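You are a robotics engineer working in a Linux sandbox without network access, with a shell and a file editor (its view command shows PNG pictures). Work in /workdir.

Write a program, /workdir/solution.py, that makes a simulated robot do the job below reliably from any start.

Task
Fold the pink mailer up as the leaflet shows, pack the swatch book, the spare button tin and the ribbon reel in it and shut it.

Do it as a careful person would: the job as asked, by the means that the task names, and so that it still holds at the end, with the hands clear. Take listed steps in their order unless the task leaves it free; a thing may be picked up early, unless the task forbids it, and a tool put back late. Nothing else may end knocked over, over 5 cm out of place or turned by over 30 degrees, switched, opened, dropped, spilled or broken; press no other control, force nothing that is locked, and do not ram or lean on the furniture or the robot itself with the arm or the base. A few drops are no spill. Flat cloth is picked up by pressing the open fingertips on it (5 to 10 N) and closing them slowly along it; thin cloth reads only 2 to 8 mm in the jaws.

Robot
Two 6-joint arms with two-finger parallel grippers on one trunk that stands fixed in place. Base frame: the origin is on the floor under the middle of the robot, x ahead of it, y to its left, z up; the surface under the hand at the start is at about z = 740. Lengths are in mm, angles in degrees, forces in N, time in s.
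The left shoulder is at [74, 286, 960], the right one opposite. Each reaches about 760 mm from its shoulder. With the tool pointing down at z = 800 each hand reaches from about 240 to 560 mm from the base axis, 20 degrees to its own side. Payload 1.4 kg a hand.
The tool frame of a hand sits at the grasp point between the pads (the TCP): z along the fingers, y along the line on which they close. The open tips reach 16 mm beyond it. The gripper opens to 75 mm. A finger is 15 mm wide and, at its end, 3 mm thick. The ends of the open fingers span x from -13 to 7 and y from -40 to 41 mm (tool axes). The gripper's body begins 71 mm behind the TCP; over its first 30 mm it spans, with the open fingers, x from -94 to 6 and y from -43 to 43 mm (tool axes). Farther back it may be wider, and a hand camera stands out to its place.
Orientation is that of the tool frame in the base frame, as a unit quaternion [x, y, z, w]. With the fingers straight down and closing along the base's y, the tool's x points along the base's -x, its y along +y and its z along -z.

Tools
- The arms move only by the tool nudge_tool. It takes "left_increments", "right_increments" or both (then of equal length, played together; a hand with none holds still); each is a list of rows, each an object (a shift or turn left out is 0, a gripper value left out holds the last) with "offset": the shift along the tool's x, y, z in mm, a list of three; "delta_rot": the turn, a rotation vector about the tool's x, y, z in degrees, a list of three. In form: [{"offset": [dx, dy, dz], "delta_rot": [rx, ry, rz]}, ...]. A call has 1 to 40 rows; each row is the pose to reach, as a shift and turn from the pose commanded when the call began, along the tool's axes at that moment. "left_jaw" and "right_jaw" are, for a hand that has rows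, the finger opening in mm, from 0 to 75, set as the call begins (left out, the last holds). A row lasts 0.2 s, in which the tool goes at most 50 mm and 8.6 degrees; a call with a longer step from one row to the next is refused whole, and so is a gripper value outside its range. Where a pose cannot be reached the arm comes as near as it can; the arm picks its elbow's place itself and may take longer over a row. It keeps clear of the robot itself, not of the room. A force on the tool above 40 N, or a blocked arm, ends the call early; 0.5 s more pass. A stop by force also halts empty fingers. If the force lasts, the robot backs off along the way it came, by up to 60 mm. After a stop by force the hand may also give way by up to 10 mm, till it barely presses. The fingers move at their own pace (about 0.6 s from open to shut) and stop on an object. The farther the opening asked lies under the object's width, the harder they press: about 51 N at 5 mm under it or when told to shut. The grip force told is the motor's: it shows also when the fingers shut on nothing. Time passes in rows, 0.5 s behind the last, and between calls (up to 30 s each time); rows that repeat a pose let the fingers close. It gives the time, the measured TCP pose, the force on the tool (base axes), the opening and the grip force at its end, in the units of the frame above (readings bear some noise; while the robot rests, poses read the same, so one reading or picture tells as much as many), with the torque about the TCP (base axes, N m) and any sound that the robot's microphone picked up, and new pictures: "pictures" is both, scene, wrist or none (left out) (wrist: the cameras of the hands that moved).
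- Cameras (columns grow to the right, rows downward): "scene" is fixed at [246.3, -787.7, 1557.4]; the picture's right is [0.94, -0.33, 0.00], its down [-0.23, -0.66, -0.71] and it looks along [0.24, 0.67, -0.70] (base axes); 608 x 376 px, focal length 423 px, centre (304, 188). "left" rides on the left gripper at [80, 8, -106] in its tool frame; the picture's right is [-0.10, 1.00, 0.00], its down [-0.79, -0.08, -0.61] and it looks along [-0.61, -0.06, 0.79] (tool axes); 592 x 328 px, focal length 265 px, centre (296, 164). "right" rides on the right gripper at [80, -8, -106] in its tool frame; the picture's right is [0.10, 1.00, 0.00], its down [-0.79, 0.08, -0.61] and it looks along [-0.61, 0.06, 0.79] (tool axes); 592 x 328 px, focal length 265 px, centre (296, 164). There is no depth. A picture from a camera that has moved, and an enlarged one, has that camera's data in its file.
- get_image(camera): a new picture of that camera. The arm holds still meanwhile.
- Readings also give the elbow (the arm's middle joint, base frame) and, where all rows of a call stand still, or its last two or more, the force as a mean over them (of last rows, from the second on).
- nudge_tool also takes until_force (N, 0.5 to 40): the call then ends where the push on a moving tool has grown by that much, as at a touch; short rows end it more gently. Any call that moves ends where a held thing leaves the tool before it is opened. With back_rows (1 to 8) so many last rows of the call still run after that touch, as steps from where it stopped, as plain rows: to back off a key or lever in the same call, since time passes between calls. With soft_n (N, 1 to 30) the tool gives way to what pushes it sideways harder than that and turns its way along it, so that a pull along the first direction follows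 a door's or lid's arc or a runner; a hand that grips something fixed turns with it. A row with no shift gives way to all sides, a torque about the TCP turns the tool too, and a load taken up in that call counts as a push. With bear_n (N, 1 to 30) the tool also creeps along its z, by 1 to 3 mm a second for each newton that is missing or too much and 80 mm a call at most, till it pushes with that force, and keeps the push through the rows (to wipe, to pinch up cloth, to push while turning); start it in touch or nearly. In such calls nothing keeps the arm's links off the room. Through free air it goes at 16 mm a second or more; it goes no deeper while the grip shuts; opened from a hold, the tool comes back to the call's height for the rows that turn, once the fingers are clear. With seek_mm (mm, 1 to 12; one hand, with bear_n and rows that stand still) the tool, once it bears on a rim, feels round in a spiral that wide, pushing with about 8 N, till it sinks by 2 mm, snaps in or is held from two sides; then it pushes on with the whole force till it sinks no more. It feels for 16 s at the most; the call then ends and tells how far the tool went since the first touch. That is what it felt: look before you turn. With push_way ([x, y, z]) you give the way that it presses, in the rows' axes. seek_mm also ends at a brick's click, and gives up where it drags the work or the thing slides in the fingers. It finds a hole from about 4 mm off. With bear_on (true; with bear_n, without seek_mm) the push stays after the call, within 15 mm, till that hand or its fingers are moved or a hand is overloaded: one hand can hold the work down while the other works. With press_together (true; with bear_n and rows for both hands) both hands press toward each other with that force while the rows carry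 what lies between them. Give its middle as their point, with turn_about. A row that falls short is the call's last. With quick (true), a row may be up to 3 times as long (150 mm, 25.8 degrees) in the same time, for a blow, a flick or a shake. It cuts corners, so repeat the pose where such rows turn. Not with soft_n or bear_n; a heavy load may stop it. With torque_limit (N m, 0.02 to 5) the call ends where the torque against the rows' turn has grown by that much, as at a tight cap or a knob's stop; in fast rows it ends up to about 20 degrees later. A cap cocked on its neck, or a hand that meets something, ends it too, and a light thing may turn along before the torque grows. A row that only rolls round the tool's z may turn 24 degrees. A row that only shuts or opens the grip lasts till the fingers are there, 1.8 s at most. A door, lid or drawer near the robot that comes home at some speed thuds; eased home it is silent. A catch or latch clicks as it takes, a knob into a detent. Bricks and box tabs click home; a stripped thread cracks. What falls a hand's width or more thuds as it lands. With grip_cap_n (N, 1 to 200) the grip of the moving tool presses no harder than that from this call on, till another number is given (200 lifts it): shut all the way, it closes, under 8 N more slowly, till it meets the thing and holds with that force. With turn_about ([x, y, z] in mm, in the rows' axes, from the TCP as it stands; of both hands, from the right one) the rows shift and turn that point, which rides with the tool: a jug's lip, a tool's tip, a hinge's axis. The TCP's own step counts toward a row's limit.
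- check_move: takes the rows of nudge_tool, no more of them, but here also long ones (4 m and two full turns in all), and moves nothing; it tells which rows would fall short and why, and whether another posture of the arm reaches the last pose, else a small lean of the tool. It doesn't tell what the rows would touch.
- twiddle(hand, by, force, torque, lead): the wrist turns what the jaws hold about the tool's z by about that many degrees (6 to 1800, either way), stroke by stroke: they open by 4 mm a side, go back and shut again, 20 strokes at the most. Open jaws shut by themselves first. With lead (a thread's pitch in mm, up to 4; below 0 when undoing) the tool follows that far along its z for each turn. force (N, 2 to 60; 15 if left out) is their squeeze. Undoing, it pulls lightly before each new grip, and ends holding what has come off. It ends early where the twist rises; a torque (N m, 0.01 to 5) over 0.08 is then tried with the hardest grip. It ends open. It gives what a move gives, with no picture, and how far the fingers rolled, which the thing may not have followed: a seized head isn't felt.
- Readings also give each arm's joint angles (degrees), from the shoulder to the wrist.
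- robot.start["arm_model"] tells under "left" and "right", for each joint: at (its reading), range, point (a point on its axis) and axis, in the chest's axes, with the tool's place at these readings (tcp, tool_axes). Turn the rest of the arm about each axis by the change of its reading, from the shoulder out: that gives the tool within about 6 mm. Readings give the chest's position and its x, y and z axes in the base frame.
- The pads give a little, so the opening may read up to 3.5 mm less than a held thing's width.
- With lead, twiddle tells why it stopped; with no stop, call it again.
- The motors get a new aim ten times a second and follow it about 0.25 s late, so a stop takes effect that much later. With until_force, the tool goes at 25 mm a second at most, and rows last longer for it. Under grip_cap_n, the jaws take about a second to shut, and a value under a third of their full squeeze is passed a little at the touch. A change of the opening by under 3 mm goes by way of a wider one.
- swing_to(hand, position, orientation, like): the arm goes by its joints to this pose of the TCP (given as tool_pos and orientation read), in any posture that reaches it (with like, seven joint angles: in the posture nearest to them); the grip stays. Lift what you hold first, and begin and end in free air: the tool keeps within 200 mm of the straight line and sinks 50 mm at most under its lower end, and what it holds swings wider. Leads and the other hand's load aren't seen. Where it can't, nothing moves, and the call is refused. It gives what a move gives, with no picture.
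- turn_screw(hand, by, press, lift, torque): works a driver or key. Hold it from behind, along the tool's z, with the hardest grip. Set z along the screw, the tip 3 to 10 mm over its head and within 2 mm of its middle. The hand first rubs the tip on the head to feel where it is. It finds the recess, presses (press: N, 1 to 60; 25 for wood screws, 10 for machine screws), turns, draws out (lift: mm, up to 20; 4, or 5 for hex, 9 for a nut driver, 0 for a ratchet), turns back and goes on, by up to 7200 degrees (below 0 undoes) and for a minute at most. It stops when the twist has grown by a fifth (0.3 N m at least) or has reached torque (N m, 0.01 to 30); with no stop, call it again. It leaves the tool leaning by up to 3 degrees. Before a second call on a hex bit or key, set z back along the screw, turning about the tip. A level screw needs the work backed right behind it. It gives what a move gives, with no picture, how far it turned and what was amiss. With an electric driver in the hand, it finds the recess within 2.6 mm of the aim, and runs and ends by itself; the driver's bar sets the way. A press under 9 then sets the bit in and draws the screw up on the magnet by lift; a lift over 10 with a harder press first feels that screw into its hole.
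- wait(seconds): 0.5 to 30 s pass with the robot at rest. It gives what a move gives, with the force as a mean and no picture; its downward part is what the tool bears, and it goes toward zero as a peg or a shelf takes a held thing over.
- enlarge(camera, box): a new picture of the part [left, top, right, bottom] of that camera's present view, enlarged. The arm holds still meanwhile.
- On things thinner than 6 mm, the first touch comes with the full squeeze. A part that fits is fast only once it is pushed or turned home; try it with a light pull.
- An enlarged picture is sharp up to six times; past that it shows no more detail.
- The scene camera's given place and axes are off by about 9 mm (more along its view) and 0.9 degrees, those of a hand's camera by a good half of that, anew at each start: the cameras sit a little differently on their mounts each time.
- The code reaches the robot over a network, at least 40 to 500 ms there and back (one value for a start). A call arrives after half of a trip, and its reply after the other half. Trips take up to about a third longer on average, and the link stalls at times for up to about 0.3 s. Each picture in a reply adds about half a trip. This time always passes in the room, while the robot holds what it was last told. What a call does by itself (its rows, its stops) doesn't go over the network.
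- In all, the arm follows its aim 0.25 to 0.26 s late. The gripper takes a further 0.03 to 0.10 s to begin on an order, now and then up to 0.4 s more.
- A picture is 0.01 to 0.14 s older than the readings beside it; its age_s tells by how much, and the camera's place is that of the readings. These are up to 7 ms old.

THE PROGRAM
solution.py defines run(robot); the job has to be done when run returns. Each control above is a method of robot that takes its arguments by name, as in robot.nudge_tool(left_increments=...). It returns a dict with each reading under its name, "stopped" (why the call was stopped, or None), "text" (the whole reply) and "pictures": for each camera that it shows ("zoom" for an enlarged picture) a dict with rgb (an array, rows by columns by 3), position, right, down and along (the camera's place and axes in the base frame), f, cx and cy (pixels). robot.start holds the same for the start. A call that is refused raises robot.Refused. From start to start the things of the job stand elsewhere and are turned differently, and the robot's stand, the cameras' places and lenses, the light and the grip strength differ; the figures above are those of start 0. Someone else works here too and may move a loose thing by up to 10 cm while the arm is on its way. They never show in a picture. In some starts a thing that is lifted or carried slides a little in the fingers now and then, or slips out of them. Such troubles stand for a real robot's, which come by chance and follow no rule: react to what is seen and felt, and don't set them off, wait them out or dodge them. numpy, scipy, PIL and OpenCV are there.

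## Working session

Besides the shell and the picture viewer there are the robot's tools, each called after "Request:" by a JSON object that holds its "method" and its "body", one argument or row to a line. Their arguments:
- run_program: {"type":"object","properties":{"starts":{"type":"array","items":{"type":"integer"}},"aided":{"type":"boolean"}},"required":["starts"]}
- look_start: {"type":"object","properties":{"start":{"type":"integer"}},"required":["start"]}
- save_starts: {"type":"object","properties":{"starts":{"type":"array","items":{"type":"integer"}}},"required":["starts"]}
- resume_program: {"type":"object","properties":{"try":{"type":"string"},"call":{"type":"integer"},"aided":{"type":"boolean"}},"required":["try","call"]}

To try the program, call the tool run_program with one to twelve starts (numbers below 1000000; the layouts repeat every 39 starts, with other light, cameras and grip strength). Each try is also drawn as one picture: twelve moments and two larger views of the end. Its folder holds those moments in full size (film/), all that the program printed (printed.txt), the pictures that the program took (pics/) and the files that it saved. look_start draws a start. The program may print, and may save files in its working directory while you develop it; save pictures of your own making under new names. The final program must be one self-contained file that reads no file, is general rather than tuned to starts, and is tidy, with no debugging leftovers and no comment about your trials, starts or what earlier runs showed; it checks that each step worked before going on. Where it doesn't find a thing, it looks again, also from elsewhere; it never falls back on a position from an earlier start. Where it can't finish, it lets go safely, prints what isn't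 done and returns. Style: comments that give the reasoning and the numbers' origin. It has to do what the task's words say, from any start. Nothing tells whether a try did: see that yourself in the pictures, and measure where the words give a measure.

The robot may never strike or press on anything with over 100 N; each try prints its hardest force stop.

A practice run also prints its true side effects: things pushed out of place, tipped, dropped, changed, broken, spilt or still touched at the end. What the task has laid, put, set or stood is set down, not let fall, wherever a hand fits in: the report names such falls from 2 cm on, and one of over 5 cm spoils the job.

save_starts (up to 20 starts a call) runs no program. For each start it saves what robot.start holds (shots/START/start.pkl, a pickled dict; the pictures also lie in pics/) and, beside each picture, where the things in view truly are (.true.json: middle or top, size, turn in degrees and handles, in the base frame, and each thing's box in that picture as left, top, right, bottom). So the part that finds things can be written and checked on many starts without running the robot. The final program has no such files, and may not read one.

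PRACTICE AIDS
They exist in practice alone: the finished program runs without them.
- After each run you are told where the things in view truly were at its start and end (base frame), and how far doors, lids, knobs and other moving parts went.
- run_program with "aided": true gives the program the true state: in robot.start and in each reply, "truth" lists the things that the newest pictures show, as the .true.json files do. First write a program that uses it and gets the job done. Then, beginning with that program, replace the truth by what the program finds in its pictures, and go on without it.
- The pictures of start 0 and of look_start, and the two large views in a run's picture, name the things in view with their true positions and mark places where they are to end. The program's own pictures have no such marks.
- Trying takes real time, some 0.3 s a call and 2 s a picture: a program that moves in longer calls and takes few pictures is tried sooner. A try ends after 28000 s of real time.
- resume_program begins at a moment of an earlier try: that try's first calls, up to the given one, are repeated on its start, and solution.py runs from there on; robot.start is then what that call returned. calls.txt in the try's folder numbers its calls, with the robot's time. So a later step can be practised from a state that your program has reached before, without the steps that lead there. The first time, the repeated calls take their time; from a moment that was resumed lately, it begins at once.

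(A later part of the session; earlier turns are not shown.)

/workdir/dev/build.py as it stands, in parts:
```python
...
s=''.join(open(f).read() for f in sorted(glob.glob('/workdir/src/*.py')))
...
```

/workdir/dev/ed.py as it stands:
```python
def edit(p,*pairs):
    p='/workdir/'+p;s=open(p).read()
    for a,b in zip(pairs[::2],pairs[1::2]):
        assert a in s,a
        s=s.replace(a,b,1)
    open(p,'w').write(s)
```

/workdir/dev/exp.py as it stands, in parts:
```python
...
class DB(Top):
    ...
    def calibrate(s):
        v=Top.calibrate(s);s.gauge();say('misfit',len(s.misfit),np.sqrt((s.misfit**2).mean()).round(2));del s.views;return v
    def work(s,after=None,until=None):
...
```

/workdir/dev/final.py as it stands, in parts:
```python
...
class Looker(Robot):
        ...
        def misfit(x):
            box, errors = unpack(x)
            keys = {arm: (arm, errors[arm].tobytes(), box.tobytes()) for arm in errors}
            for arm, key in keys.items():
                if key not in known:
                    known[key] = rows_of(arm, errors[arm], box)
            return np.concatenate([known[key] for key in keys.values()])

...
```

```bash
cd /workdir; cat src/g_items.py src/h_push.py
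```

```text
# ---------------------------------------------------------------- the three things

# Where each thing goes on the mailer's floor: x, the y at which it is lowered and that to which it is slid, and
# the lean that keeps the gripper's body off the upright lid. The fingers need 51 mm to a side wall, the tuck
# flap 5 mm behind the front wall.
BERTHS = {"swatch book": (-30, 3, 3, 20), "ribbon reel": (30, 20, 29, 32), "spare button tin": (30, -25, -17, 16)}


def grasp_of(yaw, lean):
    """The hand in a thing's frame. It leans to its camera's side only, so that both fingertips stay level."""
    return hand_pose((0, 0, 3 + lean / 10), yaw, (-lean * cosd(yaw), -lean * sind(yaw)))


def above(hand, height):
    """A leaning hand draws back as it rises, or the thing under it would leave its camera's picture."""
    way = EZ - hand[:3, 2]
    return shifted(hand, height * way / way[2])


class Packer(LidFolder):
    def plan_places(self, views):
        """Choose where the blank is folded first, and its way from there round to face the robot."""
        self.table = free_table(views, self.box)
        # A cabinet stands 20 mm beyond the table's left end, a chair 150 mm beyond the right one.
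        for arm, gap in ((self.left, 15), (self.right, 130)):
            arm.wall = gap + np.median(np.where(self.table > 0, arm.side * GRID[..., 1], 0).max(1)[55:95])
        room = np.where(GRID[..., 0] > 300, self.table, 99)     # the blank may hang over the table's near edge

        def clearance(places, points, enough):
            return min(enough, *(look_up(room, apply(box_pose(*place), points)).min() for place in places))

        # The first folds need both the front wall and the far end of the lid in reach, and the blank clear of the
        # robot's stand. It is turned to the left where the leaflet stands in the way of its right flap.
        y = min(114, self.left.wall - 512)
        self.first = np.array(max(((409, y, -8), (409, y, -2), (409, y, 4), (409, y + 12, 8)),
                                  key=lambda place: clearance([place], OUTLINE, 35)))
        self.detour = max(([(405, y - 20, -25), (384, y, -45), (372, y - 5, -65), (374, y - 86, -82), (378, 0, -90)]
                           for y in (y + 86, y + 116, y + 146)),
                          key=lambda places: clearance(places, OUTLINE[np.abs(OUTLINE[:, 1]) < 60], 30))
        # These spots lie beyond all that the blank and the hands sweep while they fold.
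        self.left.aside, self.right.aside = (300, max(520, self.detour[1][1] + 320)), (320, -440)

    def find_things(self, views):
        self.things = make_things(self.table)
        for thing in self.things:
            place, score = thing.search(views)
            thing.place = thing.refine(views, place)[0] if score > 0.45 else None
        for thing in self.things:
            if thing.place is None:
                self.seek(thing, self.arms.values())
            thing.arm = self.left if thing.place[1, 3] > 0 else self.right

    def seek(self, thing, arms):
        """Look for a thing all over the table."""
        views = []
        for view in (view for arm in arms for view in self.survey(arm)):
            views.append(view)
            place, score = thing.search(views)
            if score > 0.62:
                break
        if score < 0.42:
            raise Trouble(f"the {thing.name} was not found")
        thing.place = thing.refine(views, place)[0]

    def clearance(self, hand):
        """How far the hand stays from the mailer and from the leaflet, which leans back by 30 degrees."""
        balls = apply(hand, HAND_BALLS[:, :3])
        rim = rim_at(self.box, self.angles)
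        feet = balls - 0.45 * (balls[:, 2:] - TABLE) * EX
        room = np.where(feet[:, 0] > 450, look_up(self.table, feet), 99)
        return (np.minimum(room, np.linalg.norm(balls[:, None] - rim, axis=2).min(1)) - HAND_BALLS[:, 3]).min()

    def best_grasp(self, thing, place, leans):
        """The grasp that leaves the most room to the arm and the fingers, and its merit (below 0: none will do)."""
        others = [other for other in self.things if other is not thing]
        prints = np.array([[x, y * (thing.width / 2 + 11), TIP] for x in (-20, -7, 6) for y in (-1, 1)])

        def merit(yaw, lean):
            hand = place @ grasp_of(yaw, lean)
            fingers = apply(hand, prints)
            free = min([other.gap(fingers).min() for other in others] + [self.clearance(hand), 15])
            room = min([thing.arm.room(above(hand, up)) for up in (0, 35, 70)] + [12])
            on_card = panel_at(apply(inverse(self.box), fingers)).any() and not self.angles
            return min(free + 3, 2 * room - 4) + 0.3 * (free + room) - lean / 5 - 4 * on_card

        best = max((merit(yaw, lean), yaw, lean) for yaw in range(0, 360, 15 if thing.round else 180) for lean in leans)
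        return grasp_of(*best[1:]), best[0]

    def holds(self, thing):
        """A thing may slip out at any time. The pads give, so the opening reads a little under its width."""
        thing.arm.load = thing if abs(thing.arm.opening - thing.width + 1) < 5 else None
        return thing.arm.load is not None

    def release(self, thing, jaw):
        self.grip(thing.arm, jaw, grip_cap_n=200)
        thing.arm.load = None

    def take(self, thing, leans):
        """Pick a thing up, after a look from above and one from close by, since it may have been moved meanwhile."""
        for _ in range(8):
            thing.grasp, _ = self.best_grasp(thing, thing.place, leans)
            with contextlib.suppress(Stopped):
                score, shift = self.close_in(thing)
                if score > 0.55 and shift > 12:         # it lies a little aside: plan the grasp anew
                    self.rise(thing.arm, 70)
                    continue
                if score > 0.55 and self.lift(thing):
                    return
            self.find_again(thing)
        raise Trouble(f"the {thing.name} could not be picked up")

    def close_in(self, thing):
        """Bring the open fingers over a thing. Tells how well it was seen, and how far from where it was expected."""
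        arm, views = thing.arm, []
        for approach, height in ((self.swing, 70), (self.move, 24)):
            approach(arm, above(thing.place @ thing.grasp, height), jaw=75, rest=2)
            views.append(self.picture(arm))
            place, score = thing.refine(views[-1:], thing.place)
            shift = distance(place, thing.place)[0]
            if score < 0.55 or shift > 12:
                thing.place = place
                break
            thing.place = thing.refine(views, thing.place)[0]
        return score, shift

    def lift(self, thing):
        arm, hand = thing.arm, thing.place @ thing.grasp
        self.move(arm, shifted(hand, 20 * EZ), hand, jaw=thing.width + 20, step=6)
        if arm.pose[2, 3] > hand[2, 3] + 7:             # a finger stands on it
            return False
        self.grip(arm, 0, grip_cap_n=25)
        self.move(arm, shifted(hand, 24 * EZ), step=10)
        return self.holds(thing)

    def set_down(self, thing, place):
        self.move(thing.arm, place @ thing.grasp, step=7)
        self.release(thing, thing.width + 18)
        self.rise(thing.arm, 70)
        thing.place = lying(*place[:2, 3]) if thing.round else place

    def put_back(self, thing):
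        """Return a carried thing to where it was taken from, over the top of the mailer's walls."""
        self.rise(thing.arm, 100)
        self.move(thing.arm, *(above(thing.place @ thing.grasp, height) for height in (90, 24)))
        self.set_down(thing, thing.place)

    def find_again(self, thing):
        arm = thing.arm
        if arm.load:
            self.put_back(thing)
        self.rise(arm, 20)
        self.release(thing, 75)
        self.rise(arm, 130)
        self.seek(thing, [arm])

    def free_spot(self, thing):
        """The place nearest to the side of the table where a thing has room and can be taken up again for packing."""
        arm, size = thing.arm, math.hypot(thing.length, thing.width) / 2 if not thing.round else thing.width / 2
        room = np.min([other.gap(GRID) - 22 for other in self.things if other is not thing] + [self.table], axis=0)
        card = (panel_at(apply(inverse(self.box), GRID)) == 0).astype(np.uint8)
        room = np.minimum(room, CELL * cv2.distanceTransform(card, cv2.DIST_L2, 5) - 10)
        far = np.linalg.norm(GRID[..., :2] - arm.aside, axis=-1) + 20 * np.maximum(size + 15 - room, 0)
        far += np.maximum(290 - GRID[..., 0], 0)        # nearer than this the hand is cramped by its own shoulder
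        return GRID.reshape(-1, 3)[far.argmin(), :2]

    def set_aside(self, thing):
        arm, lean = thing.arm, BERTHS[thing.name][3]

        def merit(place):
            """The carry has to be within reach, and so has the book's grasp for packing later."""
            room = min(arm.room(between(thing.place, place, share) @ thing.grasp) for share in (0.35, 0.7, 1))
            later = 0 if thing.round else min(self.best_grasp(thing, place, (lean,))[1], 15)
            return 3 * min(room, 8) + later - distance(place, thing.place)[1] / 50

        for _ in range(4):
            self.take(thing, (0, 12, 24, 36))
            spot = self.free_spot(thing)
            goal = max((lying(*spot, yaw) for yaw in range(0, 360, 15)), key=merit)
            with contextlib.suppress(Stopped):
                self.move(arm, shifted(goal @ thing.grasp, 24 * EZ))
            if self.holds(thing) and distance(arm.pose, goal @ thing.grasp)[0] < 60:
                self.set_down(thing, goal)
                return
            self.find_again(thing)
        raise Trouble(f"the {thing.name} could not be moved out of the way")

    def clear_table(self):
        """The things lie where the flat blank has to go, so they are put by the table's sides first."""
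        for thing in sorted(self.things, key=lambda thing: -abs(thing.place[1, 3])):
            x, y = thing.place[:2, 3] - thing.arm.aside
            clear = y * thing.arm.side > (-75 if thing.round else -20) and x < 110
            if not clear or self.best_grasp(thing, thing.place, BERTHS[thing.name][3:])[1] < 8:
                self.set_aside(thing)
                self.park(thing.arm)

    def lies_inside(self, thing):
        """Look steeply down into the tray."""
        arm = thing.arm
        beside = self.side(arm)((200, -30, 140), 90, (8, -14))
        self.move(arm, beside, self.side(arm)((62, -12, 125), 90, (8, -12)), jaw=75, rest=2)
        views = [self.picture(arm)]
        self.move(arm, beside)
        return any(thing.refine(views, self.box @ pose(rot([0, 0, yaw]), CARD / 2 * EZ), 72)[1] > 0.45
                   for yaw in ((0,) if thing.round else range(0, 180, 30)))

    def carry_in(self, thing):
        """Carry a thing to its berth, let go there and draw the hand out. Tells whether it lies in the tray.

        It is carried low as far as it can be, and enters the tray near the middle: if it has slid in the fingers,
        it then meets a wall's face and not its edge.
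        """
        arm, (x, y, slid, lean) = thing.arm, BERTHS[thing.name]

        def hand(x, y, height):
            return Place(self.box)((x, y, CARD / 2 + 3 + lean / 10 + height), 0, (0, -lean))

        over, outside = hand(x, y / 3, 95), hand(-190 * arm.side, -40, 115)
        self.move(arm, hand(-210 * arm.side, -20, 22), step=30)
        if not self.holds(thing):
            return False
        for stations, step in (([hand(-165 * arm.side, -10, 95), over], 30),
                               ([hand(x, y / 3, 72), hand(x, y, 25), hand(x, y, 12)], 12),
                               ([hand(x, y, 0), hand(x, slid, 0)], 5)):
            self.move(arm, *stations, step=step)
            if not self.holds(thing):
                break
        held = arm.load is not None
        if held and arm.pose[2, 3] > arm.target[2, 3] + THICKNESS + 10:     # it has caught on a wall
            return False
        self.release(thing, thing.width + 8 if held else 0)
        self.rise(arm, 60)
        self.move(arm, over, outside, step=20)
        self.see((0, 0, 0), 150)
        return held or self.lies_inside(thing)

    def pack(self, thing):
        for _ in range(4):
            self.take(thing, BERTHS[thing.name][3:])
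            with contextlib.suppress(Stopped):
                if self.carry_in(thing):
                    self.park(thing.arm)
                    return
            self.holds(thing)
            self.find_again(thing)
            self.look(thing.arm)
        raise Trouble(f"the {thing.name} could not be packed")

    def pack_all(self):
        for thing in self.things:
            self.pack(thing)


# ---------------------------------------------------------------- pushing the flat blank into place

FIRST_SLACK = np.array([13, 25, 5])         # mm and degrees by which the blank may miss its first place
STROKE_STEP, STROKE_STEPS = 18, 12


def place_of(box):
    return np.array([box[0, 3], box[1, 3], rotvec(box)[2]])


def moved(places, points):
    """Points of the blank (as complex numbers) when it lies at these places (x, y, yaw)."""
    return places[..., 0] + 1j * places[..., 1] + points * np.exp(1j * np.radians(places[..., 2]))


def plane(points):
    return np.stack([points.real, points.imag, np.full(points.shape, TABLE)], -1)


def make_strokes():
    """Pushes square to the blank's straight edges: the finger's path, and the blank's shift and turn on the way.

    A sheet that is pushed at r from the middle of its area turns by (r x f) / c^2 for each mm that it goes,
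    where c is the mean distance of its area from that middle.
    """
    area = (np.argwhere(PANEL_MAP > 0) - 640) @ [0.5, 0.5j]
    middle = area.mean()
    spread = np.abs(area - middle).mean()
    contacts, fingers, shifts, turns = [], [], [], []
    for point, out in zip(RIM[:, :2] @ [1, 1j], RIM_OUT[:, :2] @ [1, 1j]):
        card = panel_at(plane(point + out * np.array([-2 - 13j, -2 + 13j, 3 - 17j, 3 + 17j, 3, 26 - 17j, 26 + 17j]))) > 0
        if card[:2].all() and not card[2:].any() and all(abs(point - other) > 26 for other in contacts):
            contacts.append(point)
            spin = ((point - middle).conjugate() * -out).imag / spread ** 2 + 1e-9
            pole = middle - 1j * out / spin
            turn = np.exp(1j * np.sign(spin) * STROKE_STEP * np.arange(STROKE_STEPS + 1) / abs(point - pole))
            fingers.append(np.r_[point + 16 * out, pole + (point + 5 * out - pole) * turn[1:]])
            shifts.append(pole * (1 - turn[1:]))
            turns.append(np.angle(turn[1:], deg=True))
    return np.array(fingers), np.array(shifts), np.array(turns)


class PushPlanner:
    """Searches for the fewest strokes of one finger that bring the blank to its first place."""

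    def __init__(self, table, things, goal, arms):
        self.goal = goal
        self.fingers, self.shifts, self.turns = make_strokes()
        loose = np.min([thing.gap(GRID) for thing in things], axis=0)
        far = GRID[..., 0] > 300            # nearer than this, what is not table is the air beyond its edge
        room = np.minimum(np.minimum(np.where(far, table, 99), loose + 8), GRID[..., 0] - 128)
        self.low = np.array([250, -200, -180])
        self.cell = np.array([8, 8, 3])
        places = np.stack(np.mgrid[250:600:8, -200:400:8, -180:180:3], -1)
        self.room = np.full(places.shape[:-1], 99.)
        for point in OUTLINE[::6, :2] @ [1, 1j]:
            self.room = np.minimum(self.room, look_up(room, plane(moved(places, point))))
        # A hand gets its fingertips down to the table within 585 mm of its shoulder, leaning by 30 degrees at most.
        x, y = GRID[..., 0], GRID[..., 1]
        self.reach = {arm: (np.hypot(x - 60, y - 300 * arm.side) < 585) & (x > 245) & (arm.side * y > -130)
                      & (arm.side * y < arm.wall - 90) & (table > np.where(far, 55, 14)) & (loose > 35) for arm in arms}

    def cells(self, places):
        places = np.concatenate([places[..., :2], wrap(places[..., 2:])], -1)
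        cells = np.clip(np.round((places - self.low) / self.cell), 0, np.array(self.room.shape) - 1).astype(int)
        return np.ravel_multi_index(np.moveaxis(cells, -1, 0), self.room.shape)

    def off(self, places):
        """How far places are from the first place, in units of its slack."""
        gap = places - self.goal
        return np.abs(np.concatenate([gap[..., :2], wrap(gap[..., 2:])], -1)) / FIRST_SLACK

    def effort(self, arm, paths):
        """What a stroke up to each point of these paths costs this hand: about 1, or inf if it is out of reach.

        A finger that is pushed straight away from its shoulder may dig into the table, so that costs more.
        """
        outward = (unit(paths[..., :1, :2] - [60, 300 * arm.side]) * unit(paths[..., 1:2, :2] - paths[..., :1, :2])).sum(-1)
        cost = 1 + 5 * np.maximum(outward - 0.6, 0) - arm.side * paths[..., :1, 1] / 1e4
        return np.where(np.logical_and.accumulate(look_up(self.reach[arm], paths), -1)[..., 1:], cost, np.inf)

    def first_stroke(self, place, shunned):
        """The best plan's first stroke, at none of the shunned contacts: the contact, the hand and the finger's path."""
        least = min(self.room.flat[self.cells(place)] - 4, 14)
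        places, costs, firsts, best = place[None], np.zeros(1), None, (np.inf, None)
        reached = np.full(self.room.size, np.inf)
        for _ in range(14):
            here = places[:, None, None]
            shift = moved(here, self.shifts)
            after = np.stack([shift.real, shift.imag, here[..., 2] + self.turns], -1)
            cells, fingers = self.cells(after), plane(moved(here, self.fingers))
            room = self.room.flat[cells]
            hands = np.array([self.effort(arm, fingers) for arm in self.reach])
            cost = costs[:, None, None] + hands.min(0) + np.cumsum(0.02 + 0.012 * np.maximum(30 - room, 0), -1)
            if firsts is None:
                start, cost[0, shunned] = (hands[:, 0], fingers[0]), np.inf
            chosen = np.argwhere(np.logical_and.accumulate(room > least, -1) & (cost < reached[cells]))
            firsts = chosen[:, 1:] if firsts is None else firsts[chosen[:, 0]]
            places, costs, cells = (table[tuple(chosen.T)] for table in (after, cost, cells))
            off = self.off(places)
            final = np.where(off.max(1) < 0.6, costs + off.max(1), np.inf)
            if len(final) and final.min() < best[0]:
                best = final.min(), firsts[final.argmin()]
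            if not len(final) or best[0] < costs.min() + 1:
                break
            # Keep the most promising plans, but only one in each neighbourhood, so that detours stay among them.
            order = np.argsort(costs + np.linalg.norm(off * FIRST_SLACK / [90, 90, 22], axis=1))
            order = order[np.sort(np.unique(np.round(places[order] / [24, 24, 7]) @ [1, 1e2, 1e4], return_index=True)[1])]
            places, costs, firsts = (table[order[:1200]] for table in (places, costs, firsts))
            reached[cells[order[:1200]]] = costs
        if best[1] is None:
            raise Trouble("there is no room to push the mailer to where it can be folded")
        (hands, fingers), (contact, last) = start, best[1]
        return contact, list(self.reach)[hands[:, contact, last].argmin()], fingers[contact, :last + 2]


class Pusher(Packer):
    def stroke(self, arm, path):
        """Slide the shut fingertips along the table; 3 N keep them down although the arm's height is 2 mm in doubt."""
        x, y = path[:, :2].mean(0) - [60, 300 * arm.side]
        bearing, inward, ways = math.degrees(math.atan2(y, x)), -unit([x, y]), unit(np.diff(path, axis=0))

        def merit(choice):
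            hands = [hand_pose(point, *choice) for point in (path[0], path[-1])]
            room = min(arm.room(shifted(hand, up * EZ)) for hand in hands for up in (0, 45))
            # Where friction bends the soft wrist so that the fingertips dig in, they stick like a pushed stick.
            sinking = [arm.softness(arm.solve(hand)[0])[2] for hand in hands]
            digging = max(give @ way / give[2] for give, way in zip(sinking, ways[[0, -1]]))
            return (min(room, 12) - np.linalg.norm(choice[1]) / 8 - abs(choice[0] - bearing) / 100
                    - 12 * max(digging - 0.3, 0))

        style = max(((bearing + turn, lean * inward + ahead * ways.mean(0)[:2]) for turn in (-90, -45, 0, 45, 90)
                     for lean in (-10, 0, 12, 22, 32) for ahead in (0, 15)), key=merit)
        hands = [hand_pose(point, *style) for point in path]
        self.swing(arm, shifted(hands[0], 45 * EZ), jaw=0)
        self.move(arm, shifted(hands[0], 10 * EZ))
        self.move(arm, (hands[0], -3 * EZ), *((hand, 2 * way - 3 * EZ) for hand, way in zip(hands[1:], ways)),
                  (shifted(hands[-1], 3 * EZ - 7 * ways[-1]), 0 * EZ), shifted(hands[-1], 22 * EZ - 9 * ways[-1]), step=9)
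        self.rise(arm, 45)

    def watch(self, arm):
        self.swing(arm, hand_pose([330, 290 * arm.side, 970], -60 * arm.side, (-8, 24 * arm.side)), jaw=75, rest=2)

    def find_flat(self):
        """Both hands watch the flat blank from its sides."""
        views = [self.picture(arm) for arm in self.arms.values()]
        fit = Fit(views, match_blank(views)[0], {}, {"box": (15, 5), "camera": (0.2, 1)}, (14, 8, 4, 3, 3))
        if fit.met.sum() < 200 or fit.share < 0.7:
            raise Trouble("the mailer does not lie flat where the hands can see it")
        self.box = fit.box

    def push_into_place(self):
        planner = PushPlanner(self.table, self.things, self.first, self.arms.values())
        for arm in self.arms.values():
            self.watch(arm)
        self.find_flat()
        shunned = []
        for _ in range(30):
            before = self.box
            if planner.off(place_of(before)).max() < 1:
                return
            contact, arm, path = planner.first_stroke(place_of(before), shunned)
            try:
                self.stroke(arm, path)
            except Stopped:
                self.back_off(arm)
            self.watch(arm)
            self.find_flat()
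            shunned = shunned + [contact] if sum(distance(before, self.box)) < 5 else []
        raise Trouble("the mailer could not be pushed to where it can be folded")
```

```bash
cd /workdir; cat src/e1_vision.py src/e2_calibrate.py
```

```text
# ---------------------------------------------------------------- pictures

CELL = 4                                    # mm of the table in one cell of a view from above
GRID = np.stack(np.meshgrid(np.arange(100., 900, CELL), np.arange(-660., 720, CELL), TABLE, indexing="ij"), -1)[:, :, 0]


def pinkness(rgb):
    """About 0.11 on the card and 0 on wood or anything grey, in warm light as in cold."""
    return (rgb[..., 0] + rgb[..., 2] - 2 * rgb[..., 1]) / (rgb.sum(-1) + 30)


def blueness(rgb):
    """About -0.14 on the wood and 0 on the card, also where the red channel is burnt out."""
    return (rgb[..., 2] - rgb[..., 1]) / (rgb[..., 2] + rgb[..., 1] + 20)


class View:
    """A picture, and the camera's pose by the present knowledge of the arm's errors."""

    def __init__(self, picture, arm=None):
        self.rgb = picture["rgb"].astype(np.float32)
        self.focal, self.centre = picture["f"], np.array([picture["cx"], picture["cy"]]) - 0.5
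        self.camera = pose(np.c_[picture["right"], picture["down"], picture["along"]], picture["position"])
        self.arm, self.classes = arm, None
        self.open = np.ones(self.rgb.shape[:2], np.float32)         # 1 where the own hand is not in the way
        if arm:
            self.q, self.way = arm.q.copy(), arm.way.copy()
            self.update()
            self.mask_hand(arm.opening / 2)

    def update(self):
        self.hand = true_pose(self.arm.side, self.q, self.arm.errors, self.way)
        self.camera = self.hand @ camera_mount(self.arm.side, self.arm.errors)

    def mask_hand(self, half):
        """Each finger is a wedge that is 24 mm thick and 86 mm wide where it meets the gripper's body."""
        hulls = [[(x, sign * (half + y), z) for z, back, thick in ((TIP + 4, -9, 7), (-68, -84, 30))
                  for x in (back, 10) for y in (-4, thick)] for sign in (1, -1)]
        hulls.append([(x, y, z) for x in (-94, 8) for y in (-50, 50) for z in (-62, -95)])
        for hull in hulls:
            corners = self.project(apply(self.hand, hull))
            cv2.fillConvexPoly(self.open, cv2.convexHull(np.round(corners).astype(np.int32)), 0)

    def project(self, points):
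        local = apply(inverse(self.camera), points)
        return np.where(local[..., 2:] > 1, local[..., :2] / np.maximum(local[..., 2:], 1) * self.focal + self.centre, -99)

    def sample(self, image, points):
        """An image's values at a table of points in the room; 0 outside the picture."""
        return cv2.remap(image, self.project(points).astype(np.float32), None, cv2.INTER_LINEAR)

    def evidence(self):
        """For each pixel 1 on card, -1 on wood and 0 on anything else."""
        rgb = cv2.blur(self.rgb, (3, 3))
        pink, blue, lit = pinkness(rgb), blueness(rgb), rgb[..., 1] > 45
        card = lit & (pink < 0.24) & ((pink > 0.06) | (pink > 0.02) & (blue > -0.04) & (rgb[..., 1] > 190))
        wood = lit & (pink < 0.045) & (blue < -0.07)
        return self.open * (card.astype(np.float32) - wood)


# ---------------------------------------------------------------- finding the mailer in pictures

def draw_blank(scale, size, yaw=0):
    """The flat blank with each panel's number (from 1), at `scale` mm a cell, its origin in the middle."""
    image = np.zeros((2 * size + 1, 2 * size + 1), np.uint8)
    for number, panel in enumerate(PANELS.values(), 1):
        corners = panel.outline @ rot([0, 0, yaw])[:2, :2].T / scale + size
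        cv2.fillPoly(image, [np.round(corners[:, ::-1] * 16).astype(np.int32)], number, shift=4)
    return image


PANEL_MAP = draw_blank(0.5, 640)


def panel_at(points):
    cells = np.clip(np.round(points[..., :2] * 2) + 640, 0, 1280).astype(int)
    return PANEL_MAP[cells[..., 0], cells[..., 1]]


def make_rim(step=4):
    """Points on all panels' outlines: panel number, place, outward direction, and the panel beyond (0: none)."""
    rim = []
    for number, panel in enumerate(PANELS.values(), 1):
        for start, end in zip(panel.outline, np.roll(panel.outline, -1, axis=0)):
            count = int(np.linalg.norm(end - start) / step)
            way = unit(end - start)
            rim += [(number, *(start + (end - start) * (k + 0.5) / count), 0, way[1], -way[0], 0) for k in range(count)]
    rim = np.array(rim)
    return rim[:, 0].astype(int), rim[:, 1:4], rim[:, 4:], panel_at(rim[:, 1:4] + rim[:, 4:]).astype(int)


RIM_PANEL, RIM, RIM_OUT, RIM_NEXT = make_rim()
RIM_CUT = RIM_NEXT == 0
OUTLINE = RIM[RIM_CUT & (panel_at(RIM + 7 * RIM_OUT) == 0)]


def carried_by(hinge):
    """Which points of the rim turn with this hinge."""
    def hangs_on(name):
        return name is not None and (name == hinge or hangs_on(PANELS[name].parent))

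    return np.array([False] + [hangs_on(name) for name in PANELS])[RIM_PANEL]


CARRIED = {name: carried_by(name) for name in HINGES}


def match_blank(views, yaws=range(-180, 180, 5)):
    """Where the flat blank fits best into these views of the table, and the share of it that they bear out."""
    seen = np.array([view.sample(view.evidence(), GRID) for view in views])
    size, best = 90, (-1, None)
    evidence = np.pad(seen.sum(0) / np.maximum(np.abs(seen).sum(0), 1), size)
    for yaw in yaws:
        card = (draw_blank(CELL, size, yaw) > 0).astype(np.float32)
        pattern = 2 * card - cv2.dilate(card, np.ones((21, 21)))            # card inside, 40 mm of table round it
        _, score, _, (column, row) = cv2.minMaxLoc(cv2.matchTemplate(evidence, pattern, cv2.TM_CCORR))
        if score / np.abs(pattern).sum() > best[0]:
            best = score / np.abs(pattern).sum(), box_pose(*GRID[row, column, :2], yaw)
    return best[1], best[0]


def card_depth(frames, eye, points):
    """How far along each line from the eye (0) through a point (1) the first card lies; inf if there is none."""
    depth = np.full(points.shape[:-1], np.inf)
    for number, frame in enumerate(frames, 1):
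        start = (eye - frame[:3, 3]) @ frame[:3, :3]
        rays = (points - eye) @ frame[:3, :3]
        share = -start[2] / np.where(rays[..., 2] == 0, 1e-9, rays[..., 2])
        hit = (share > 0) & (share < depth) & (panel_at(start + share[..., None] * rays) == number)
        depth[hit] = share[hit]
    return depth


def placed_panels(box, angles):
    return np.array([box @ frame for frame in panel_frames(angles).values()])


def rim_seen(view, frames, index=slice(None)):
    """Points of the rim on the faces that look to the camera: place, outward direction as seen, mm a pixel, and the
    step from the card's middle to that face."""
    eye, own = view.camera[:3, 3], frames[RIM_PANEL[index] - 1]
    points = np.einsum("nij,nj->ni", own[:, :3, :3], RIM[index]) + own[:, :3, 3]
    outward, normal = np.einsum("nij,nj->ni", own[:, :3, :3], RIM_OUT[index]), own[:, :3, 2]
    face = normal * np.sign(((eye - points) * normal).sum(1))[:, None] * CARD / 2
    points += face
    across = unit(np.cross(np.cross(normal, outward), points - eye))
    across *= np.sign((across * outward).sum(1))[:, None]
    return points, across, np.linalg.norm(points - eye, axis=1)[:, None] / view.focal, (face, outward)


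def trace_edges(view, pink, frames, reach):
    """Look for the pink faces' edges within `reach` pixels of where the model has them.

    Gives the numbers of the rim's points that should show, their places, the direction of the search (scaled
    to pixels a mm), by how many pixels the edge lies farther out, and whether there was one.
    """
    eye = view.camera[:3, 3]
    points, across, pixel, (face, outward) = rim_seen(view, frames)
    cut_width = -2 * (face * across).sum(1) / pixel[:, 0]
    before, inside, outside, lower = card_depth(
        frames, eye, np.array([points, points - 3 * pixel * across, points + 5 * pixel * across,
                               points - 2 * face + 0.5 * outward]))
    # An edge shows against the room, or against more card if the grey corrugation of the cut lies between.
    shows = (before > 0.99) & (inside < np.inf) & ((outside == np.inf) | RIM_CUT & (cut_width > 1.5) & (lower > 1))
    shows &= view.sample(view.open, points[:, None] + (pixel * across)[:, None] * [[-4], [4]]).min(1) > 0.99
    index = np.flatnonzero(shows)
    if not len(index):
        return index, points[index], across[index], np.zeros(0), np.zeros(0, bool)
    steps = np.arange(-reach - 5, reach + 5.1, 0.5)
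    line = points[index, None] + (pixel * across)[index, None] * steps[:, None]
    values, light = view.sample(pink, line), view.sample(view.rgb[..., 1] * view.open, line)
    fall = values[:, 8:-12] - values[:, 12:-8]
    # What is dark right behind an edge is a hand in front of the card; what is dark before it is not card.
    lit = (light[:, 20:] > 0.35 * light[:, 6:-14]) & (light[:, 6:-14] > 40) & (values[:, 5:-15] > 0.035)
    rating = fall * lit * (1 - 0.3 * np.abs(steps[10:-10]) / reach)
    best, rows = 1 + rating[:, 1:-1].argmax(1), np.arange(len(index))
    early, peak, late = (fall[rows, best + k] for k in (-1, 0, 1))
    offset = steps[10 + best] + np.clip((late - early) / np.maximum(2 * peak - early - late, 1e-6) / 4, -0.25, 0.25)
    return index, points[index], (across / pixel)[index], offset, rating[rows, best] > 0.025


class Fit:
    """The mailer's place, some of its hinges and the cameras' poses, drawn onto the edges in the pictures.

    `loose` is how well the place (mm, deg), the cameras (deg, mm) and each hinge (deg) are known before.
    """

    def __init__(self, views, box, angles, loose, reaches):
        hinges = [name for name in loose if name in HINGES]
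        sigma = np.r_[np.repeat(loose["box"], (2, 1)), [loose[name] for name in hinges],
                      np.tile(np.repeat(loose["camera"], 3), len(views))]
        first = 3 + len(hinges)
        pinks, stated = [pinkness(view.rgb) for view in views], [view.camera for view in views]
        x = np.zeros(len(sigma))
        self.box, self.angles = box, dict(angles)
        for reach in reaches:
            frames = placed_panels(self.box, self.angles)
            named = dict(zip(PANELS, frames))
            blocks, traced = [], []
            for k, (view, pink) in enumerate(zip(views, pinks)):
                index, points, across, offset, found = trace_edges(view, pink, frames, reach)

                def turning(centre):
                    return np.radians(np.cross(points - centre, across))

                block = np.zeros((len(index), len(sigma)))
                block[:, :3] = np.c_[across[:, :2], turning(self.box[:3, 3])[:, 2]]
                for column, name in enumerate(hinges, 3):
                    frame, panel = named[name], PANELS[name]
                    block[:, column] = turning(apply(frame, panel.pivot)) @ frame[:3, :3] @ panel.axis * CARRIED[name][index]
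                block[:, first + 6 * k:first + 6 * k + 6] = -np.c_[turning(view.camera[:3, 3]), across]
                blocks.append(block)
                traced.append((index, offset, found))
            slopes = np.concatenate(blocks) * sigma
            index, offset, found = map(np.concatenate, zip(*traced))
            step = np.zeros(len(sigma))
            for width in (reach / 2, reach / 4, reach / 6):
                # Neighbouring points share their errors, so each counts as if it were off by 1.5 pixels.
                weight = found / (1 + ((offset - slopes @ step) / max(width, 0.7)) ** 2) / 1.5 ** 2
                information = slopes.T @ (slopes * weight[:, None]) + np.eye(len(sigma))
                step = np.linalg.solve(information, slopes.T @ (weight * offset) - x / sigma)
            x += step * sigma
            self.box = pose(rot([0, 0, x[2]]) @ box[:3, :3], box[:3, 3] + [x[0], x[1], 0])
            self.angles.update({name: angles.get(name, 0) + turn for name, turn in zip(hinges, x[3:])})
            for view, camera, change in zip(views, stated, x[first:].reshape(-1, 6)):
                view.camera = pose(rot(change[:3]) @ camera[:3, :3], camera[:3, 3] + change[3:])
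        self.cameras = [view.camera for view in views]
        for view, camera in zip(views, stated):
            view.camera = camera
        self.covariance = np.linalg.inv(information) * np.outer(sigma, sigma)
        self.doubt = dict(zip(["x", "y", "yaw"] + hinges, np.sqrt(np.diag(self.covariance))))
        self.index, self.met = index, found & (np.abs(offset - slopes @ step) < 1.2)
        self.share = self.met.sum() / max(len(index), 1)


# ---------------------------------------------------------------- learning the arms' errors

FINGER_ENDS = np.array([[5.4, -38.8, 15.6], [5.4, 38.8, 15.6]])     # the open fingers' corners that the camera sees
NEAR = 500                                  # until the table has been seen, the hands stay this near to the robot
UNMODELLED = np.diag(np.repeat([0.08, 0.4], 3) ** 2)                # of a camera's pose, in deg and mm


def find_finger_end(view, guess):
    """The upper end of the dark finger near this pixel, if it stands against something light."""
    column, row = np.round(guess).astype(int) - 22
    light = cv2.resize(view.rgb[row:row + 48, column:column + 44].mean(-1), None, fx=6, fy=6,
                       interpolation=cv2.INTER_CUBIC)
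    if np.percentile(light[:36], 5) < 85:
        return None
    dark = light < (np.median(light[:60]) + np.percentile(light, 4)) / 2
    labels = cv2.connectedComponents(dark.astype(np.uint8))[1]
    if not labels[-1].any():
        return None
    finger = labels == np.bincount(labels[-1][labels[-1] > 0]).argmax()
    top = finger.any(1).argmax()
    end = np.flatnonzero(finger[min(top + 9, len(finger) - 1)])
    if top < 10 or len(end) > 60:
        return None
    return np.array([column + (end.mean() + 0.5) / 6, row + top / 6]) - 0.5


def least_squares(misfit, sigma, rounds=6):
    """Gauss-Newton on unknowns that lie round 0 with these sigmas. `misfit` gives rows; a row far off counts less."""
    x = np.zeros(len(sigma))
    for turn in range(rounds):
        rows = misfit(x)
        slopes = np.array([(misfit(x + step) - rows).ravel() * 1e3 for step in np.diag(sigma * 1e-3)]).T
        weight = np.repeat(1 / (1 + (rows ** 2).mean(1) / (4 + 1e4 * 0.05 ** turn)), rows.shape[1])
        x -= sigma * np.linalg.solve(slopes.T @ (slopes * weight[:, None]) + np.eye(len(x)),
                                     slopes.T @ (weight * rows.ravel()) + x / sigma)
    return x


class Looker(Robot):
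    def picture(self, arm):
        return View(self.call("get_image", camera=arm.name)["pictures"][arm.name], arm)

    def way_is_free(self, arm, tool):
        """Whether a swing to this pose stays near the robot and clear of it, and well above the table."""
        q, room = arm.solve(tool)
        if room < 8:
            return False
        for share in np.linspace(1, 0.1, 10):
            hand = arm.pose_at(arm.goal + share * (q - arm.goal))
            balls = apply(hand, np.r_[HAND_BALLS[:, :3], [[0, -40, TIP], [0, 40, TIP]]])
            radii = np.r_[HAND_BALLS[:, 3], 0, 0]
            if (arm.room(hand) < 4 or (balls[:, 2] - radii).min() < TABLE + 50
                    or (balls[:, 0] + radii - (balls[:, 2] - TABLE) / 4).max() > NEAR):
                return False
        return True

    def survey(self, arm):
        """Pictures that together cover the hand's own side of the table. The hand ends parked."""
        for x, y, z, yaw, lean in ((370, 370, 960, -60, (0, 8)), (370, 220, 960, -70, (0, 0)), (340, 230, 950, 35, (-15, 0)),
                                   (370, 400, 940, -5, (-20, 0)), (290, 440, 940, 0, (0, 0)), (330, 400, 930, -35, (0, 0))):
            hand = hand_pose([x, y * arm.side, z], yaw * arm.side, (lean[0], lean[1] * arm.side))
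            self.swing(arm, hand, jaw=75, rest=2)
            yield self.picture(arm)

    def tour(self, arm, count):
        """Pictures of the flat blank from postures like those of the work: low, and leaning to the hand's side."""
        chance, outline, views = np.random.default_rng(0), apply(self.box, OUTLINE), []
        for attempt in range(20000):
            lean = chance.normal((-8, 14 * arm.side), 22)
            tool = hand_pose(chance.uniform((250, -90, 800), (500, 250, 910)) * [1, arm.side, 1],
                             arm.side * chance.uniform(-120, 60), lean)
            local = apply(inverse(tool @ camera_mount(arm.side, arm.errors)), outline)
            across, down = local[:, :2].T / np.maximum(local[:, 2], 1)
            # The picture reaches to 1.1 and 0.6 of the focal length; the fingers cover much of its lower half.
            shown = (np.abs(across) < 1.05) & (down > -0.56) & (down < np.where(np.abs(across) < 0.27, 0.4, 0.03))
            if np.linalg.norm(lean) < 55 and shown.mean() > 0.45 - attempt / 1e5 and self.way_is_free(arm, tool):
                self.swing(arm, tool, rest=2)
                views.append(self.picture(arm))
                if len(views) == count:
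                    break
        self.rise(arm, 150)
        self.park(arm)
        return views

    def sight_blank(self, view):
        """The camera's pose against the flat blank, or None if the picture shows too little of it."""
        box, _ = match_blank([view], rotvec(self.box)[2] + np.arange(-12, 13, 4))
        fit = Fit([view], box, {}, {"box": (1e-3, 1e-3), "camera": (4, 25)}, (24, 16, 10, 6, 4, 3, 3))
        if fit.met.sum() < 120 or fit.share < 0.75:
            return None
        scale = np.linalg.cholesky(np.linalg.inv(fit.covariance[3:, 3:] + UNMODELLED)).T
        return view, gravity_torque(view.arm.side, view.q), fit, scale

    def adjust(self, sightings):
        """Fit both arms' errors and the blank's place to the sightings, and the cameras' mounts to the fingers."""
        count, rough, ends, known = len(ARM_SIGMA), self.box, {}, {}
        for arm in self.arms.values():
            views = [view for view, *_ in sightings if view.arm is arm]
            found = [[find_finger_end(view, end) for end in view.project(apply(view.hand, FINGER_ENDS))]
                     for view in views]
            found = [pair for pair in found if all(end is not None for end in pair)]
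            if len(views) < 7 or not found:
                raise Trouble(f"the {arm.name} camera did not see enough of the mailer to learn the arm's errors")
            ends[arm] = (np.median(found, axis=0) - views[0].centre) / views[0].focal, views[0].focal

        def unpack(x):
            box = shifted(rough @ pose(rot([0, 0, x[-1]])), [x[-3], x[-2], 0])
            return box, {self.left: x[:count], self.right: x[count:2 * count]}

        def rows_of(arm, errors, box):
            mount, rows = camera_mount(arm.side, errors), []
            for view, load, fit, scale in sightings:
                if view.arm is arm:
                    camera = fit.box @ inverse(box) @ true_pose(arm.side, view.q, errors, view.way, load) @ mount
                    seen = fit.cameras[0]
                    rows.append(scale @ np.r_[rotvec(seen[:3, :3] @ camera[:3, :3].T), seen[:3, 3] - camera[:3, 3]])
            local = apply(inverse(mount), FINGER_ENDS)
            # The fingers' ends are found to about 0.4 pixels.
            return rows + [np.r_[(local[:, :2] / local[:, 2:] - ends[arm][0]).ravel() * ends[arm][1] / 0.4, 0, 0]]

        def misfit(x):
            box, errors = unpack(x)
            keys = {arm: (arm, errors[arm].tobytes(), box.tobytes()) for arm in errors}
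            for arm, key in keys.items():
                if key not in known:
                    known[key] = rows_of(arm, errors[arm], box)
            return np.concatenate([known[key] for key in keys.values()])

        x = least_squares(misfit, np.r_[ARM_SIGMA, ARM_SIGMA, 30, 30, 5])
        self.box, errors = unpack(x)
        for arm in errors:
            arm.errors = errors[arm]
        self.misfit = misfit(x)
        if np.median(np.abs(self.misfit)) > 2:
            raise Trouble("the arms' errors could not be learnt")

    def calibrate(self):
        """Find the blank, then use it as the target from which the arms' errors are learnt."""
        start = self.robot.start["pictures"]
        views = [View(start[name], arm) for name, arm in self.arms.items()]
        for arm in self.arms.values():
            self.park(arm)
        for arm in self.arms.values():
            views += self.survey(arm)
        self.box, share = match_blank(views + [View(start["scene"])])
        if share < 0.5:
            self.box = box_pose(400, 0, -90)
            for arm in self.arms.values():
                views += self.tour(arm, 4)
            self.box, share = match_blank(views)
        if share < 0.5:
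            raise Trouble("the mailer was not found")
        for arm in self.arms.values():
            views += self.tour(arm, 12)
        self.views = views
        self.adjust([sighting for sighting in map(self.sight_blank, views) if sighting])
        for view in views:
            view.update()
        return views
```

```bash
cd /workdir; cat src/e3_things.py src/e4_look.py; cat dev/build.py; cat dev/harness.py
```

```text
# ---------------------------------------------------------------- finding the table and the three things

THICKNESS = 16                              # of all three things


def lying(x, y, yaw=0):
    return pose(rot([0, 0, yaw]), [x, y, TABLE])


def ramp(value, low, high):
    return np.clip((value - low) / (high - low), 0, 1).astype(np.float32)


def disc(radius):
    return cv2.getStructuringElement(cv2.MORPH_ELLIPSE, (2 * round(radius) + 1,) * 2)


def classify(view):
    """For each pixel how much it looks like wood, dark, red and pale, judged against the table's own colour."""
    if view.classes is None:
        zone = GRID[30:130, 45:285]
        wood = view.sample(view.evidence(), zone) < -0.9
        usual = np.median(view.sample(view.rgb, zone)[wood], axis=0) if wood.sum() > 50 else np.array([175, 140, 100])
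        red, green, blue = np.log((view.rgb + 8) / (usual + 8)).transpose(2, 0, 1)
        # Against the wood, red - green and blue - green are 0.12 and 0.32 on the card, 0.6 and 0.4 on the reel,
        # -0.13 and 0.2 on the tin and on the book. Shadows leave both near 0.
        reddish, grey = ramp(red - green, 0.25, 0.42), ramp(blue - red, 0.1, 0.25)
        plain = ramp(pinkness(view.rgb), 0.06, 0.03)
        view.classes = {
            "wood": ramp(red - green, -0.07, -0.04) * ramp(np.abs(blue - green), 0.13, 0.08) * ramp(green, -0.9, -0.7),
            # Where they mirror the lamp, the black book turns white (blue - red 0.4) and the wood pale (up to 0.25).
            "dark": np.max([ramp(red, -1.1, -1.5), grey * ramp(red, -0.4, -0.7), plain * ramp(blue - red, 0.25, 0.33)],
                           axis=0) * (1 - reddish),
            "red": reddish,
            "pale": plain * ramp(blue - red, 0.15, 0.27) * ramp(green, -0.4, -0.15)}
    return view.classes


def from_above(views, kind, grid, table=None):
    """For each point of a level grid the share of the views in which it looks like this.

    Given the table's map, only what stands against the table counts: the floor beyond it is as dark as the book.
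    """
    total, count = 0, 1e-6
    for view in views:
        # A view from straight above counts most: it is the sharpest and has the least in the way.
        rays = unit(view.camera[:3, 3] - grid)
        weight = (view.sample(view.open, grid) > 0.99) * rays[..., 2] ** 3
        if table is not None:
            weight *= look_up(table, grid - rays * (grid[..., 2:] - TABLE) / rays[..., 2:]) > 0
        total += weight * view.sample(classify(view)[kind], grid)
        count += weight
    return (total / count).astype(np.float32)


def free_table(views, box):
    """For each cell of GRID how many mm it lies inside the table's free part (outside: below 0).

    The flat blank and anything as small as the three things count as free.
    """
    table = (cv2.blur(from_above(views, "wood", GRID), (3, 3)) > 0.45).astype(np.uint8)
    table = cv2.morphologyEx(table, cv2.MORPH_OPEN, disc(1)) | (panel_at(apply(inverse(box), GRID)) > 0)
    table = cv2.morphologyEx(np.pad(table, 12), cv2.MORPH_CLOSE, disc(11))[12:-12, 12:-12]
    table = cv2.morphologyEx(table, cv2.MORPH_OPEN, disc(5))
    labels = cv2.connectedComponents(table, connectivity=4)[1]
    table = (labels == np.bincount(labels[table > 0]).argmax()).astype(np.uint8)
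    return CELL * (cv2.distanceTransform(table, cv2.DIST_L2, 5) - cv2.distanceTransform(1 - table, cv2.DIST_L2, 5))


def look_up(table, points):
    """A map on GRID at these points."""
    cells = np.clip(np.round((points[..., :2] - GRID[0, 0, :2]) / CELL), 0, np.array(table.shape) - 1).astype(int)
    return table[cells[..., 0], cells[..., 1]]


class Thing:
    def __init__(self, name, colour, length, width, table):
        self.name, self.colour, self.length, self.width, self.table = name, colour, length, width, table
        self.round = length == width
        self.place = None                   # its frame on the table, x along its length
        self.arm = None                     # the arm on whose side it lies
        self.grasp = None                   # that hand's pose in its frame

    def gap(self, points, place=None):
        """How far these points lie outside its outline, seen from above; inside it is below 0."""
        local = np.abs(apply(inverse(self.place if place is None else place), points)[..., :2])
        if self.round:
            return np.linalg.norm(local, axis=-1) - self.width / 2
        beyond = local - [self.length / 2, self.width / 2]
        return np.linalg.norm(np.maximum(beyond, 0), axis=-1) + np.minimum(beyond.max(-1), 0)

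    def match(self, views, grid, allowed, yaws, rim):
        """Its best place on this grid and a score up to 1: its colour inside the outline, none in a rim round it."""
        cell = grid[1, 0, 0] - grid[0, 0, 0]
        # Where both its top and its foot fall on its colour is where it stands; the tin's side mirrors the table.
        # Closing fills in the lettering.
        levels = [from_above(views, self.colour, grid + height * EZ, self.table)
                  for height in ((THICKNESS,) if self.colour == "pale" else (0, THICKNESS))]
        colour = np.min([cv2.morphologyEx(level, cv2.MORPH_CLOSE, disc(14 / cell)) for level in levels], axis=0)
        size = int((math.hypot(self.length, self.width) / 2 + rim) / cell) + 1
        patch = np.stack(np.mgrid[-size:size + 1, -size:size + 1, :1], -1)[:, :, 0] * cell
        best = -2, None
        for yaw in (0,) if self.round else yaws:
            gap = self.gap(patch, lying(0, 0, yaw))
            inside = ramp(gap, cell / 2, -cell / 2)
            around = ramp(gap, rim + cell / 2, rim - cell / 2) - inside
            scores = np.where(allowed, cv2.filter2D(colour, -1, inside / inside.sum() - around / around.sum()), -1)
            _, score, _, (column, row) = cv2.minMaxLoc(scores)
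            if score > best[0]:
                near = (scores > score - 0.02) & (np.linalg.norm(grid - grid[row, column], axis=-1) < 10)
                best = score, lying(*grid[near].mean(0)[:2], yaw)
        return best[1], best[0]

    def search(self, views):
        return self.match(views, GRID, (self.table > 15) & (GRID[..., 0] < 700), range(0, 180, 10), 20)

    def refine(self, views, near, reach=25):
        span = np.arange(-reach - 65., reach + 66)
        grid = np.stack(np.meshgrid(span + near[0, 3], span + near[1, 3], near[2, 3], indexing="ij"), -1)[:, :, 0]
        return self.match(views, grid, np.linalg.norm(grid - near[:3, 3], axis=-1) < reach,
                          rotvec(near)[2] + np.arange(-16, 17, 2), 8)


def make_things(table):
    return [Thing("swatch book", "dark", 85, 52, table), Thing("ribbon reel", "red", 48, 48, table),
            Thing("spare button tin", "pale", 46, 46, table)]


# ---------------------------------------------------------------- looking at the mailer while it is folded

def rim_at(box, angles):
    frames = placed_panels(box, angles)[RIM_PANEL - 1]
    return np.einsum("nij,nj->ni", frames[:, :3, :3], RIM) + frames[:, :3, 3]


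def scan_hinge(views, fit, angles, hinge):
    """The angle at which most of the outline of what the hinge carries falls on a step in light or colour."""
    turns = np.arange(-45 if "ear" in hinge else -15, min(angles.get(hinge, 0) + 25, 110), 1.5)
    scores, index = 0, CARRIED[hinge]
    normals = placed_panels(fit.box, angles)[:, :3, 2]
    index = np.flatnonzero(index & ((RIM_NEXT == 0) | ((normals[RIM_PANEL - 1] * normals[RIM_NEXT - 1]).sum(1) < 0.7)))
    for view, camera in zip(views, fit.cameras):
        view = copy.copy(view)
        view.camera, eye, rgb = camera, camera[:3, 3], cv2.GaussianBlur(view.rgb, (0, 0), 0.8)
        shades = np.dstack([np.log(rgb[..., 1] + 10) / 0.15, pinkness(rgb) / 0.05, rgb[..., 0] * view.open])
        score = []
        for turn in turns:
            frames = placed_panels(fit.box, {**angles, hinge: turn})
            points, across, pixel, _ = rim_seen(view, frames, index)
            line = view.sample(shades, points[:, None] + (pixel * across)[:, None] * np.arange(-4, 4.1)[:, None])
            shows = (card_depth(frames, eye, points) > 0.998) & (line[:, :2, 2].min(1) > 70)
            facing = np.abs((frames[RIM_PANEL[index] - 1, :3, 2] * unit(points - eye)).sum(1))
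            shows = shows * np.minimum(facing / 0.35, 1)
            step = np.abs(line[:, 5:-1, :2] - line[:, 2:-4, :2]).max((1, 2))
            score.append((shows * (np.minimum(step, 1) * (line[:, 0, 1] > 0.8) - 0.55)).sum())
        scores = scores + np.array(score)
    return turns[scores.argmax()]


class Watcher(Looker):
    def lookout(self, arm, target, far):
        """A pose on the hand's own side of the mailer from which the camera sees this point."""
        spot = np.array([320, arm.side * min(arm.side * self.box[1, 3] + far, arm.wall - 190), TABLE + 230])
        x, y, z = target - spot
        # The fingers hide much of what lies more than 33 degrees off their line; the picture begins at 6 degrees.
        lean = math.degrees(math.atan2(math.hypot(x, y), -z)) - 18
        hands = [hand_pose(spot, np.clip(math.degrees(math.atan2(y, x)), -most, most), -lean * unit([x, y]) - [back, 0])
                 for most in (64, 48, 32) for back in (0, 7, 14, 21)]
        return max(hands, key=lambda hand: min(arm.room(hand), 12))

    def look_at(self, arm, hinges, far):
        """A picture of the mailer and an enlarged one of these panels."""
        moving = np.any([CARRIED[name] for name in hinges] or [RIM_PANEL == 1], axis=0)
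        target = (rim_at(self.box, self.angles)[moving].mean(0) + self.box[:3, 3] + 30 * EZ) / 2
        self.move(arm, self.lookout(arm, target, far), step=32, turn=7, jaw=75, rest=2)
        view = self.picture(arm)
        size = np.array(view.rgb.shape[1::-1])
        corner = np.clip(view.project(target) - size / 4, 0, size / 2)
        reply = self.call("enlarge", camera=arm.name, box=np.r_[corner, corner + size / 2].astype(int).tolist())
        return view, View(reply["pictures"]["zoom"], arm)

    def slack(self, name):
        """By how many degrees a hinge may have strayed since it was last seen."""
        if name[-1] in self.locked and "wing" not in name:
            return 0.2
        return 8 if name in self.angles or "ear" in name else 2

    def read_mailer(self, views, hinges, box):
        """Fit the mailer's place, try the back wall and these hinges at all angles, and fit again."""
        loose = {"box": (8, 2.5), "camera": (0.15, 0.7), **{name: self.slack(name) for name in HINGES}}
        angles = dict(self.angles)
        for reaches in ((16, 10, 6, 4), (8, 5, 3)):
            fit = Fit(views, box, angles, loose, reaches)
            box = fit.box
            for name in ["back"] * ("back" not in hinges and not self.locked) + list(hinges):
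                angles[name] = scan_hinge(views, fit, angles, name)
        return Fit(views, box, angles, {**loose, **{name: 2 for name in hinges}}, (4, 3, 3))

    def look(self, arm, *hinges, far=220):
        """Learn anew where the mailer lies and how these hinges stand."""
        for farther in (0, -50, 50):
            views = self.look_at(arm, hinges, far + farther)
            fit = self.read_mailer(views, hinges, self.box)
            if fit.share < 0.55:            # it may have been pushed farther than the search for its edges reaches
                fit = max((self.read_mailer(views, hinges, self.box @ pose(rot([0, 0, yaw]), (x, y, 0)))
                           for x in (0, -30, 30) for y in (0, -30, 30) for yaw in (0, -12, 12)),
                          key=lambda fit: fit.met.sum() * fit.share)
            if fit.met.sum() > 200 and fit.share > 0.45:
                self.box = fit.box
                self.angles.update({name: fit.angles[name] for name in ("back", *hinges)})
                return fit
        raise Trouble("the mailer cannot be made out in the pictures")
import glob,re
s=''.join(open(f).read() for f in sorted(glob.glob('/workdir/src/*.py')))
open('/workdir/dev/core.py','w').write(s)
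open('/workdir/dev/final.py','w').write(''.join(l for l in s.splitlines(True) if not re.match(r'\s*self\.(see|ckpt)\(',l) and '# DEV' not in l))
"""dev harness: logging + checkpoints"""
import pickle,os,sys,glob,time
import numpy as np,cv2
cv2.setNumThreads(1)
from PIL import Image
np.set_printoptions(precision=1,suppress=True,linewidth=220)
def say(*a):
    with open('log.txt','a') as f: print(*a,file=f)
class Proxy:
    def __init__(s,robot,n=0):
        s._r=robot;s.start=robot.start;s.Refused=robot.Refused;s.n=n;s.log={n:robot.start};s.truth={};s._take(robot.start);s.hook=None;s.stops=[];s.views=[];s.looks=[]
    def _take(s,r):
        for x in r.get('truth') or []: s.truth[x['name'].replace('pink mailer','').strip()]=dict(x,n=s.n)
    def __getattr__(s,name):
        if name.startswith('_'): raise AttributeError(name)
        def f(**k):
            r=getattr(s._r,name)(**k);s.n+=1;s.log[s.n]=dict(r,tool=name,pictures={k:{**p,'rgb':None,'jpg':cv2.imencode('.jpg',p['rgb'],[1,92])[1]} for k,p in (r.get('pictures') or {}).items()});s._take(r)
            return r
        return f
    def save(s): pickle.dump(s.log,open('log.pkl','wb'));pickle.dump(s.stops,open('stops.pkl','wb'));pickle.dump(s.views,open('views.pkl','wb'));pickle.dump(s.looks,open('looks.pkl','wb'))
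```

```bash
cd /workdir; cat > /tmp/e.py <<'EOF'
import sys; sys.path.insert(0,'dev')
from ed import edit
edit('src/e2_calibrate.py',
"""        self.misfit = misfit(x)
        if np.median(np.abs(self.misfit)) > 2:""",
"""        self.misfit = misfit(x)  # DEV
        if np.median(np.abs(misfit(x))) > 2:""",
"""        self.views = views
""","")
edit('src/e4_look.py',"""                return fit
""","""                return fit  # DEV
                return
""")
edit('dev/exp.py',";del s.views;return v",";return v")
EOF
python3 /tmp/e.py; python3 dev/build.py; python3 -m pyflakes dev/final.py 2>&1 | head; python3 -c "import sys;sys.path.insert(0,'dev');import exp, final"; cp -r src bak/src_0700; ls runs | tail -15
```

```text
python3.13: No module named pyflakes
069_start16
070_start16
071_start16
072_start1
072_start12
072_start14
072_start17
072_start19
072_start21
072_start28
072_start32
072_start35
072_start38
072_start5
072_start8
```

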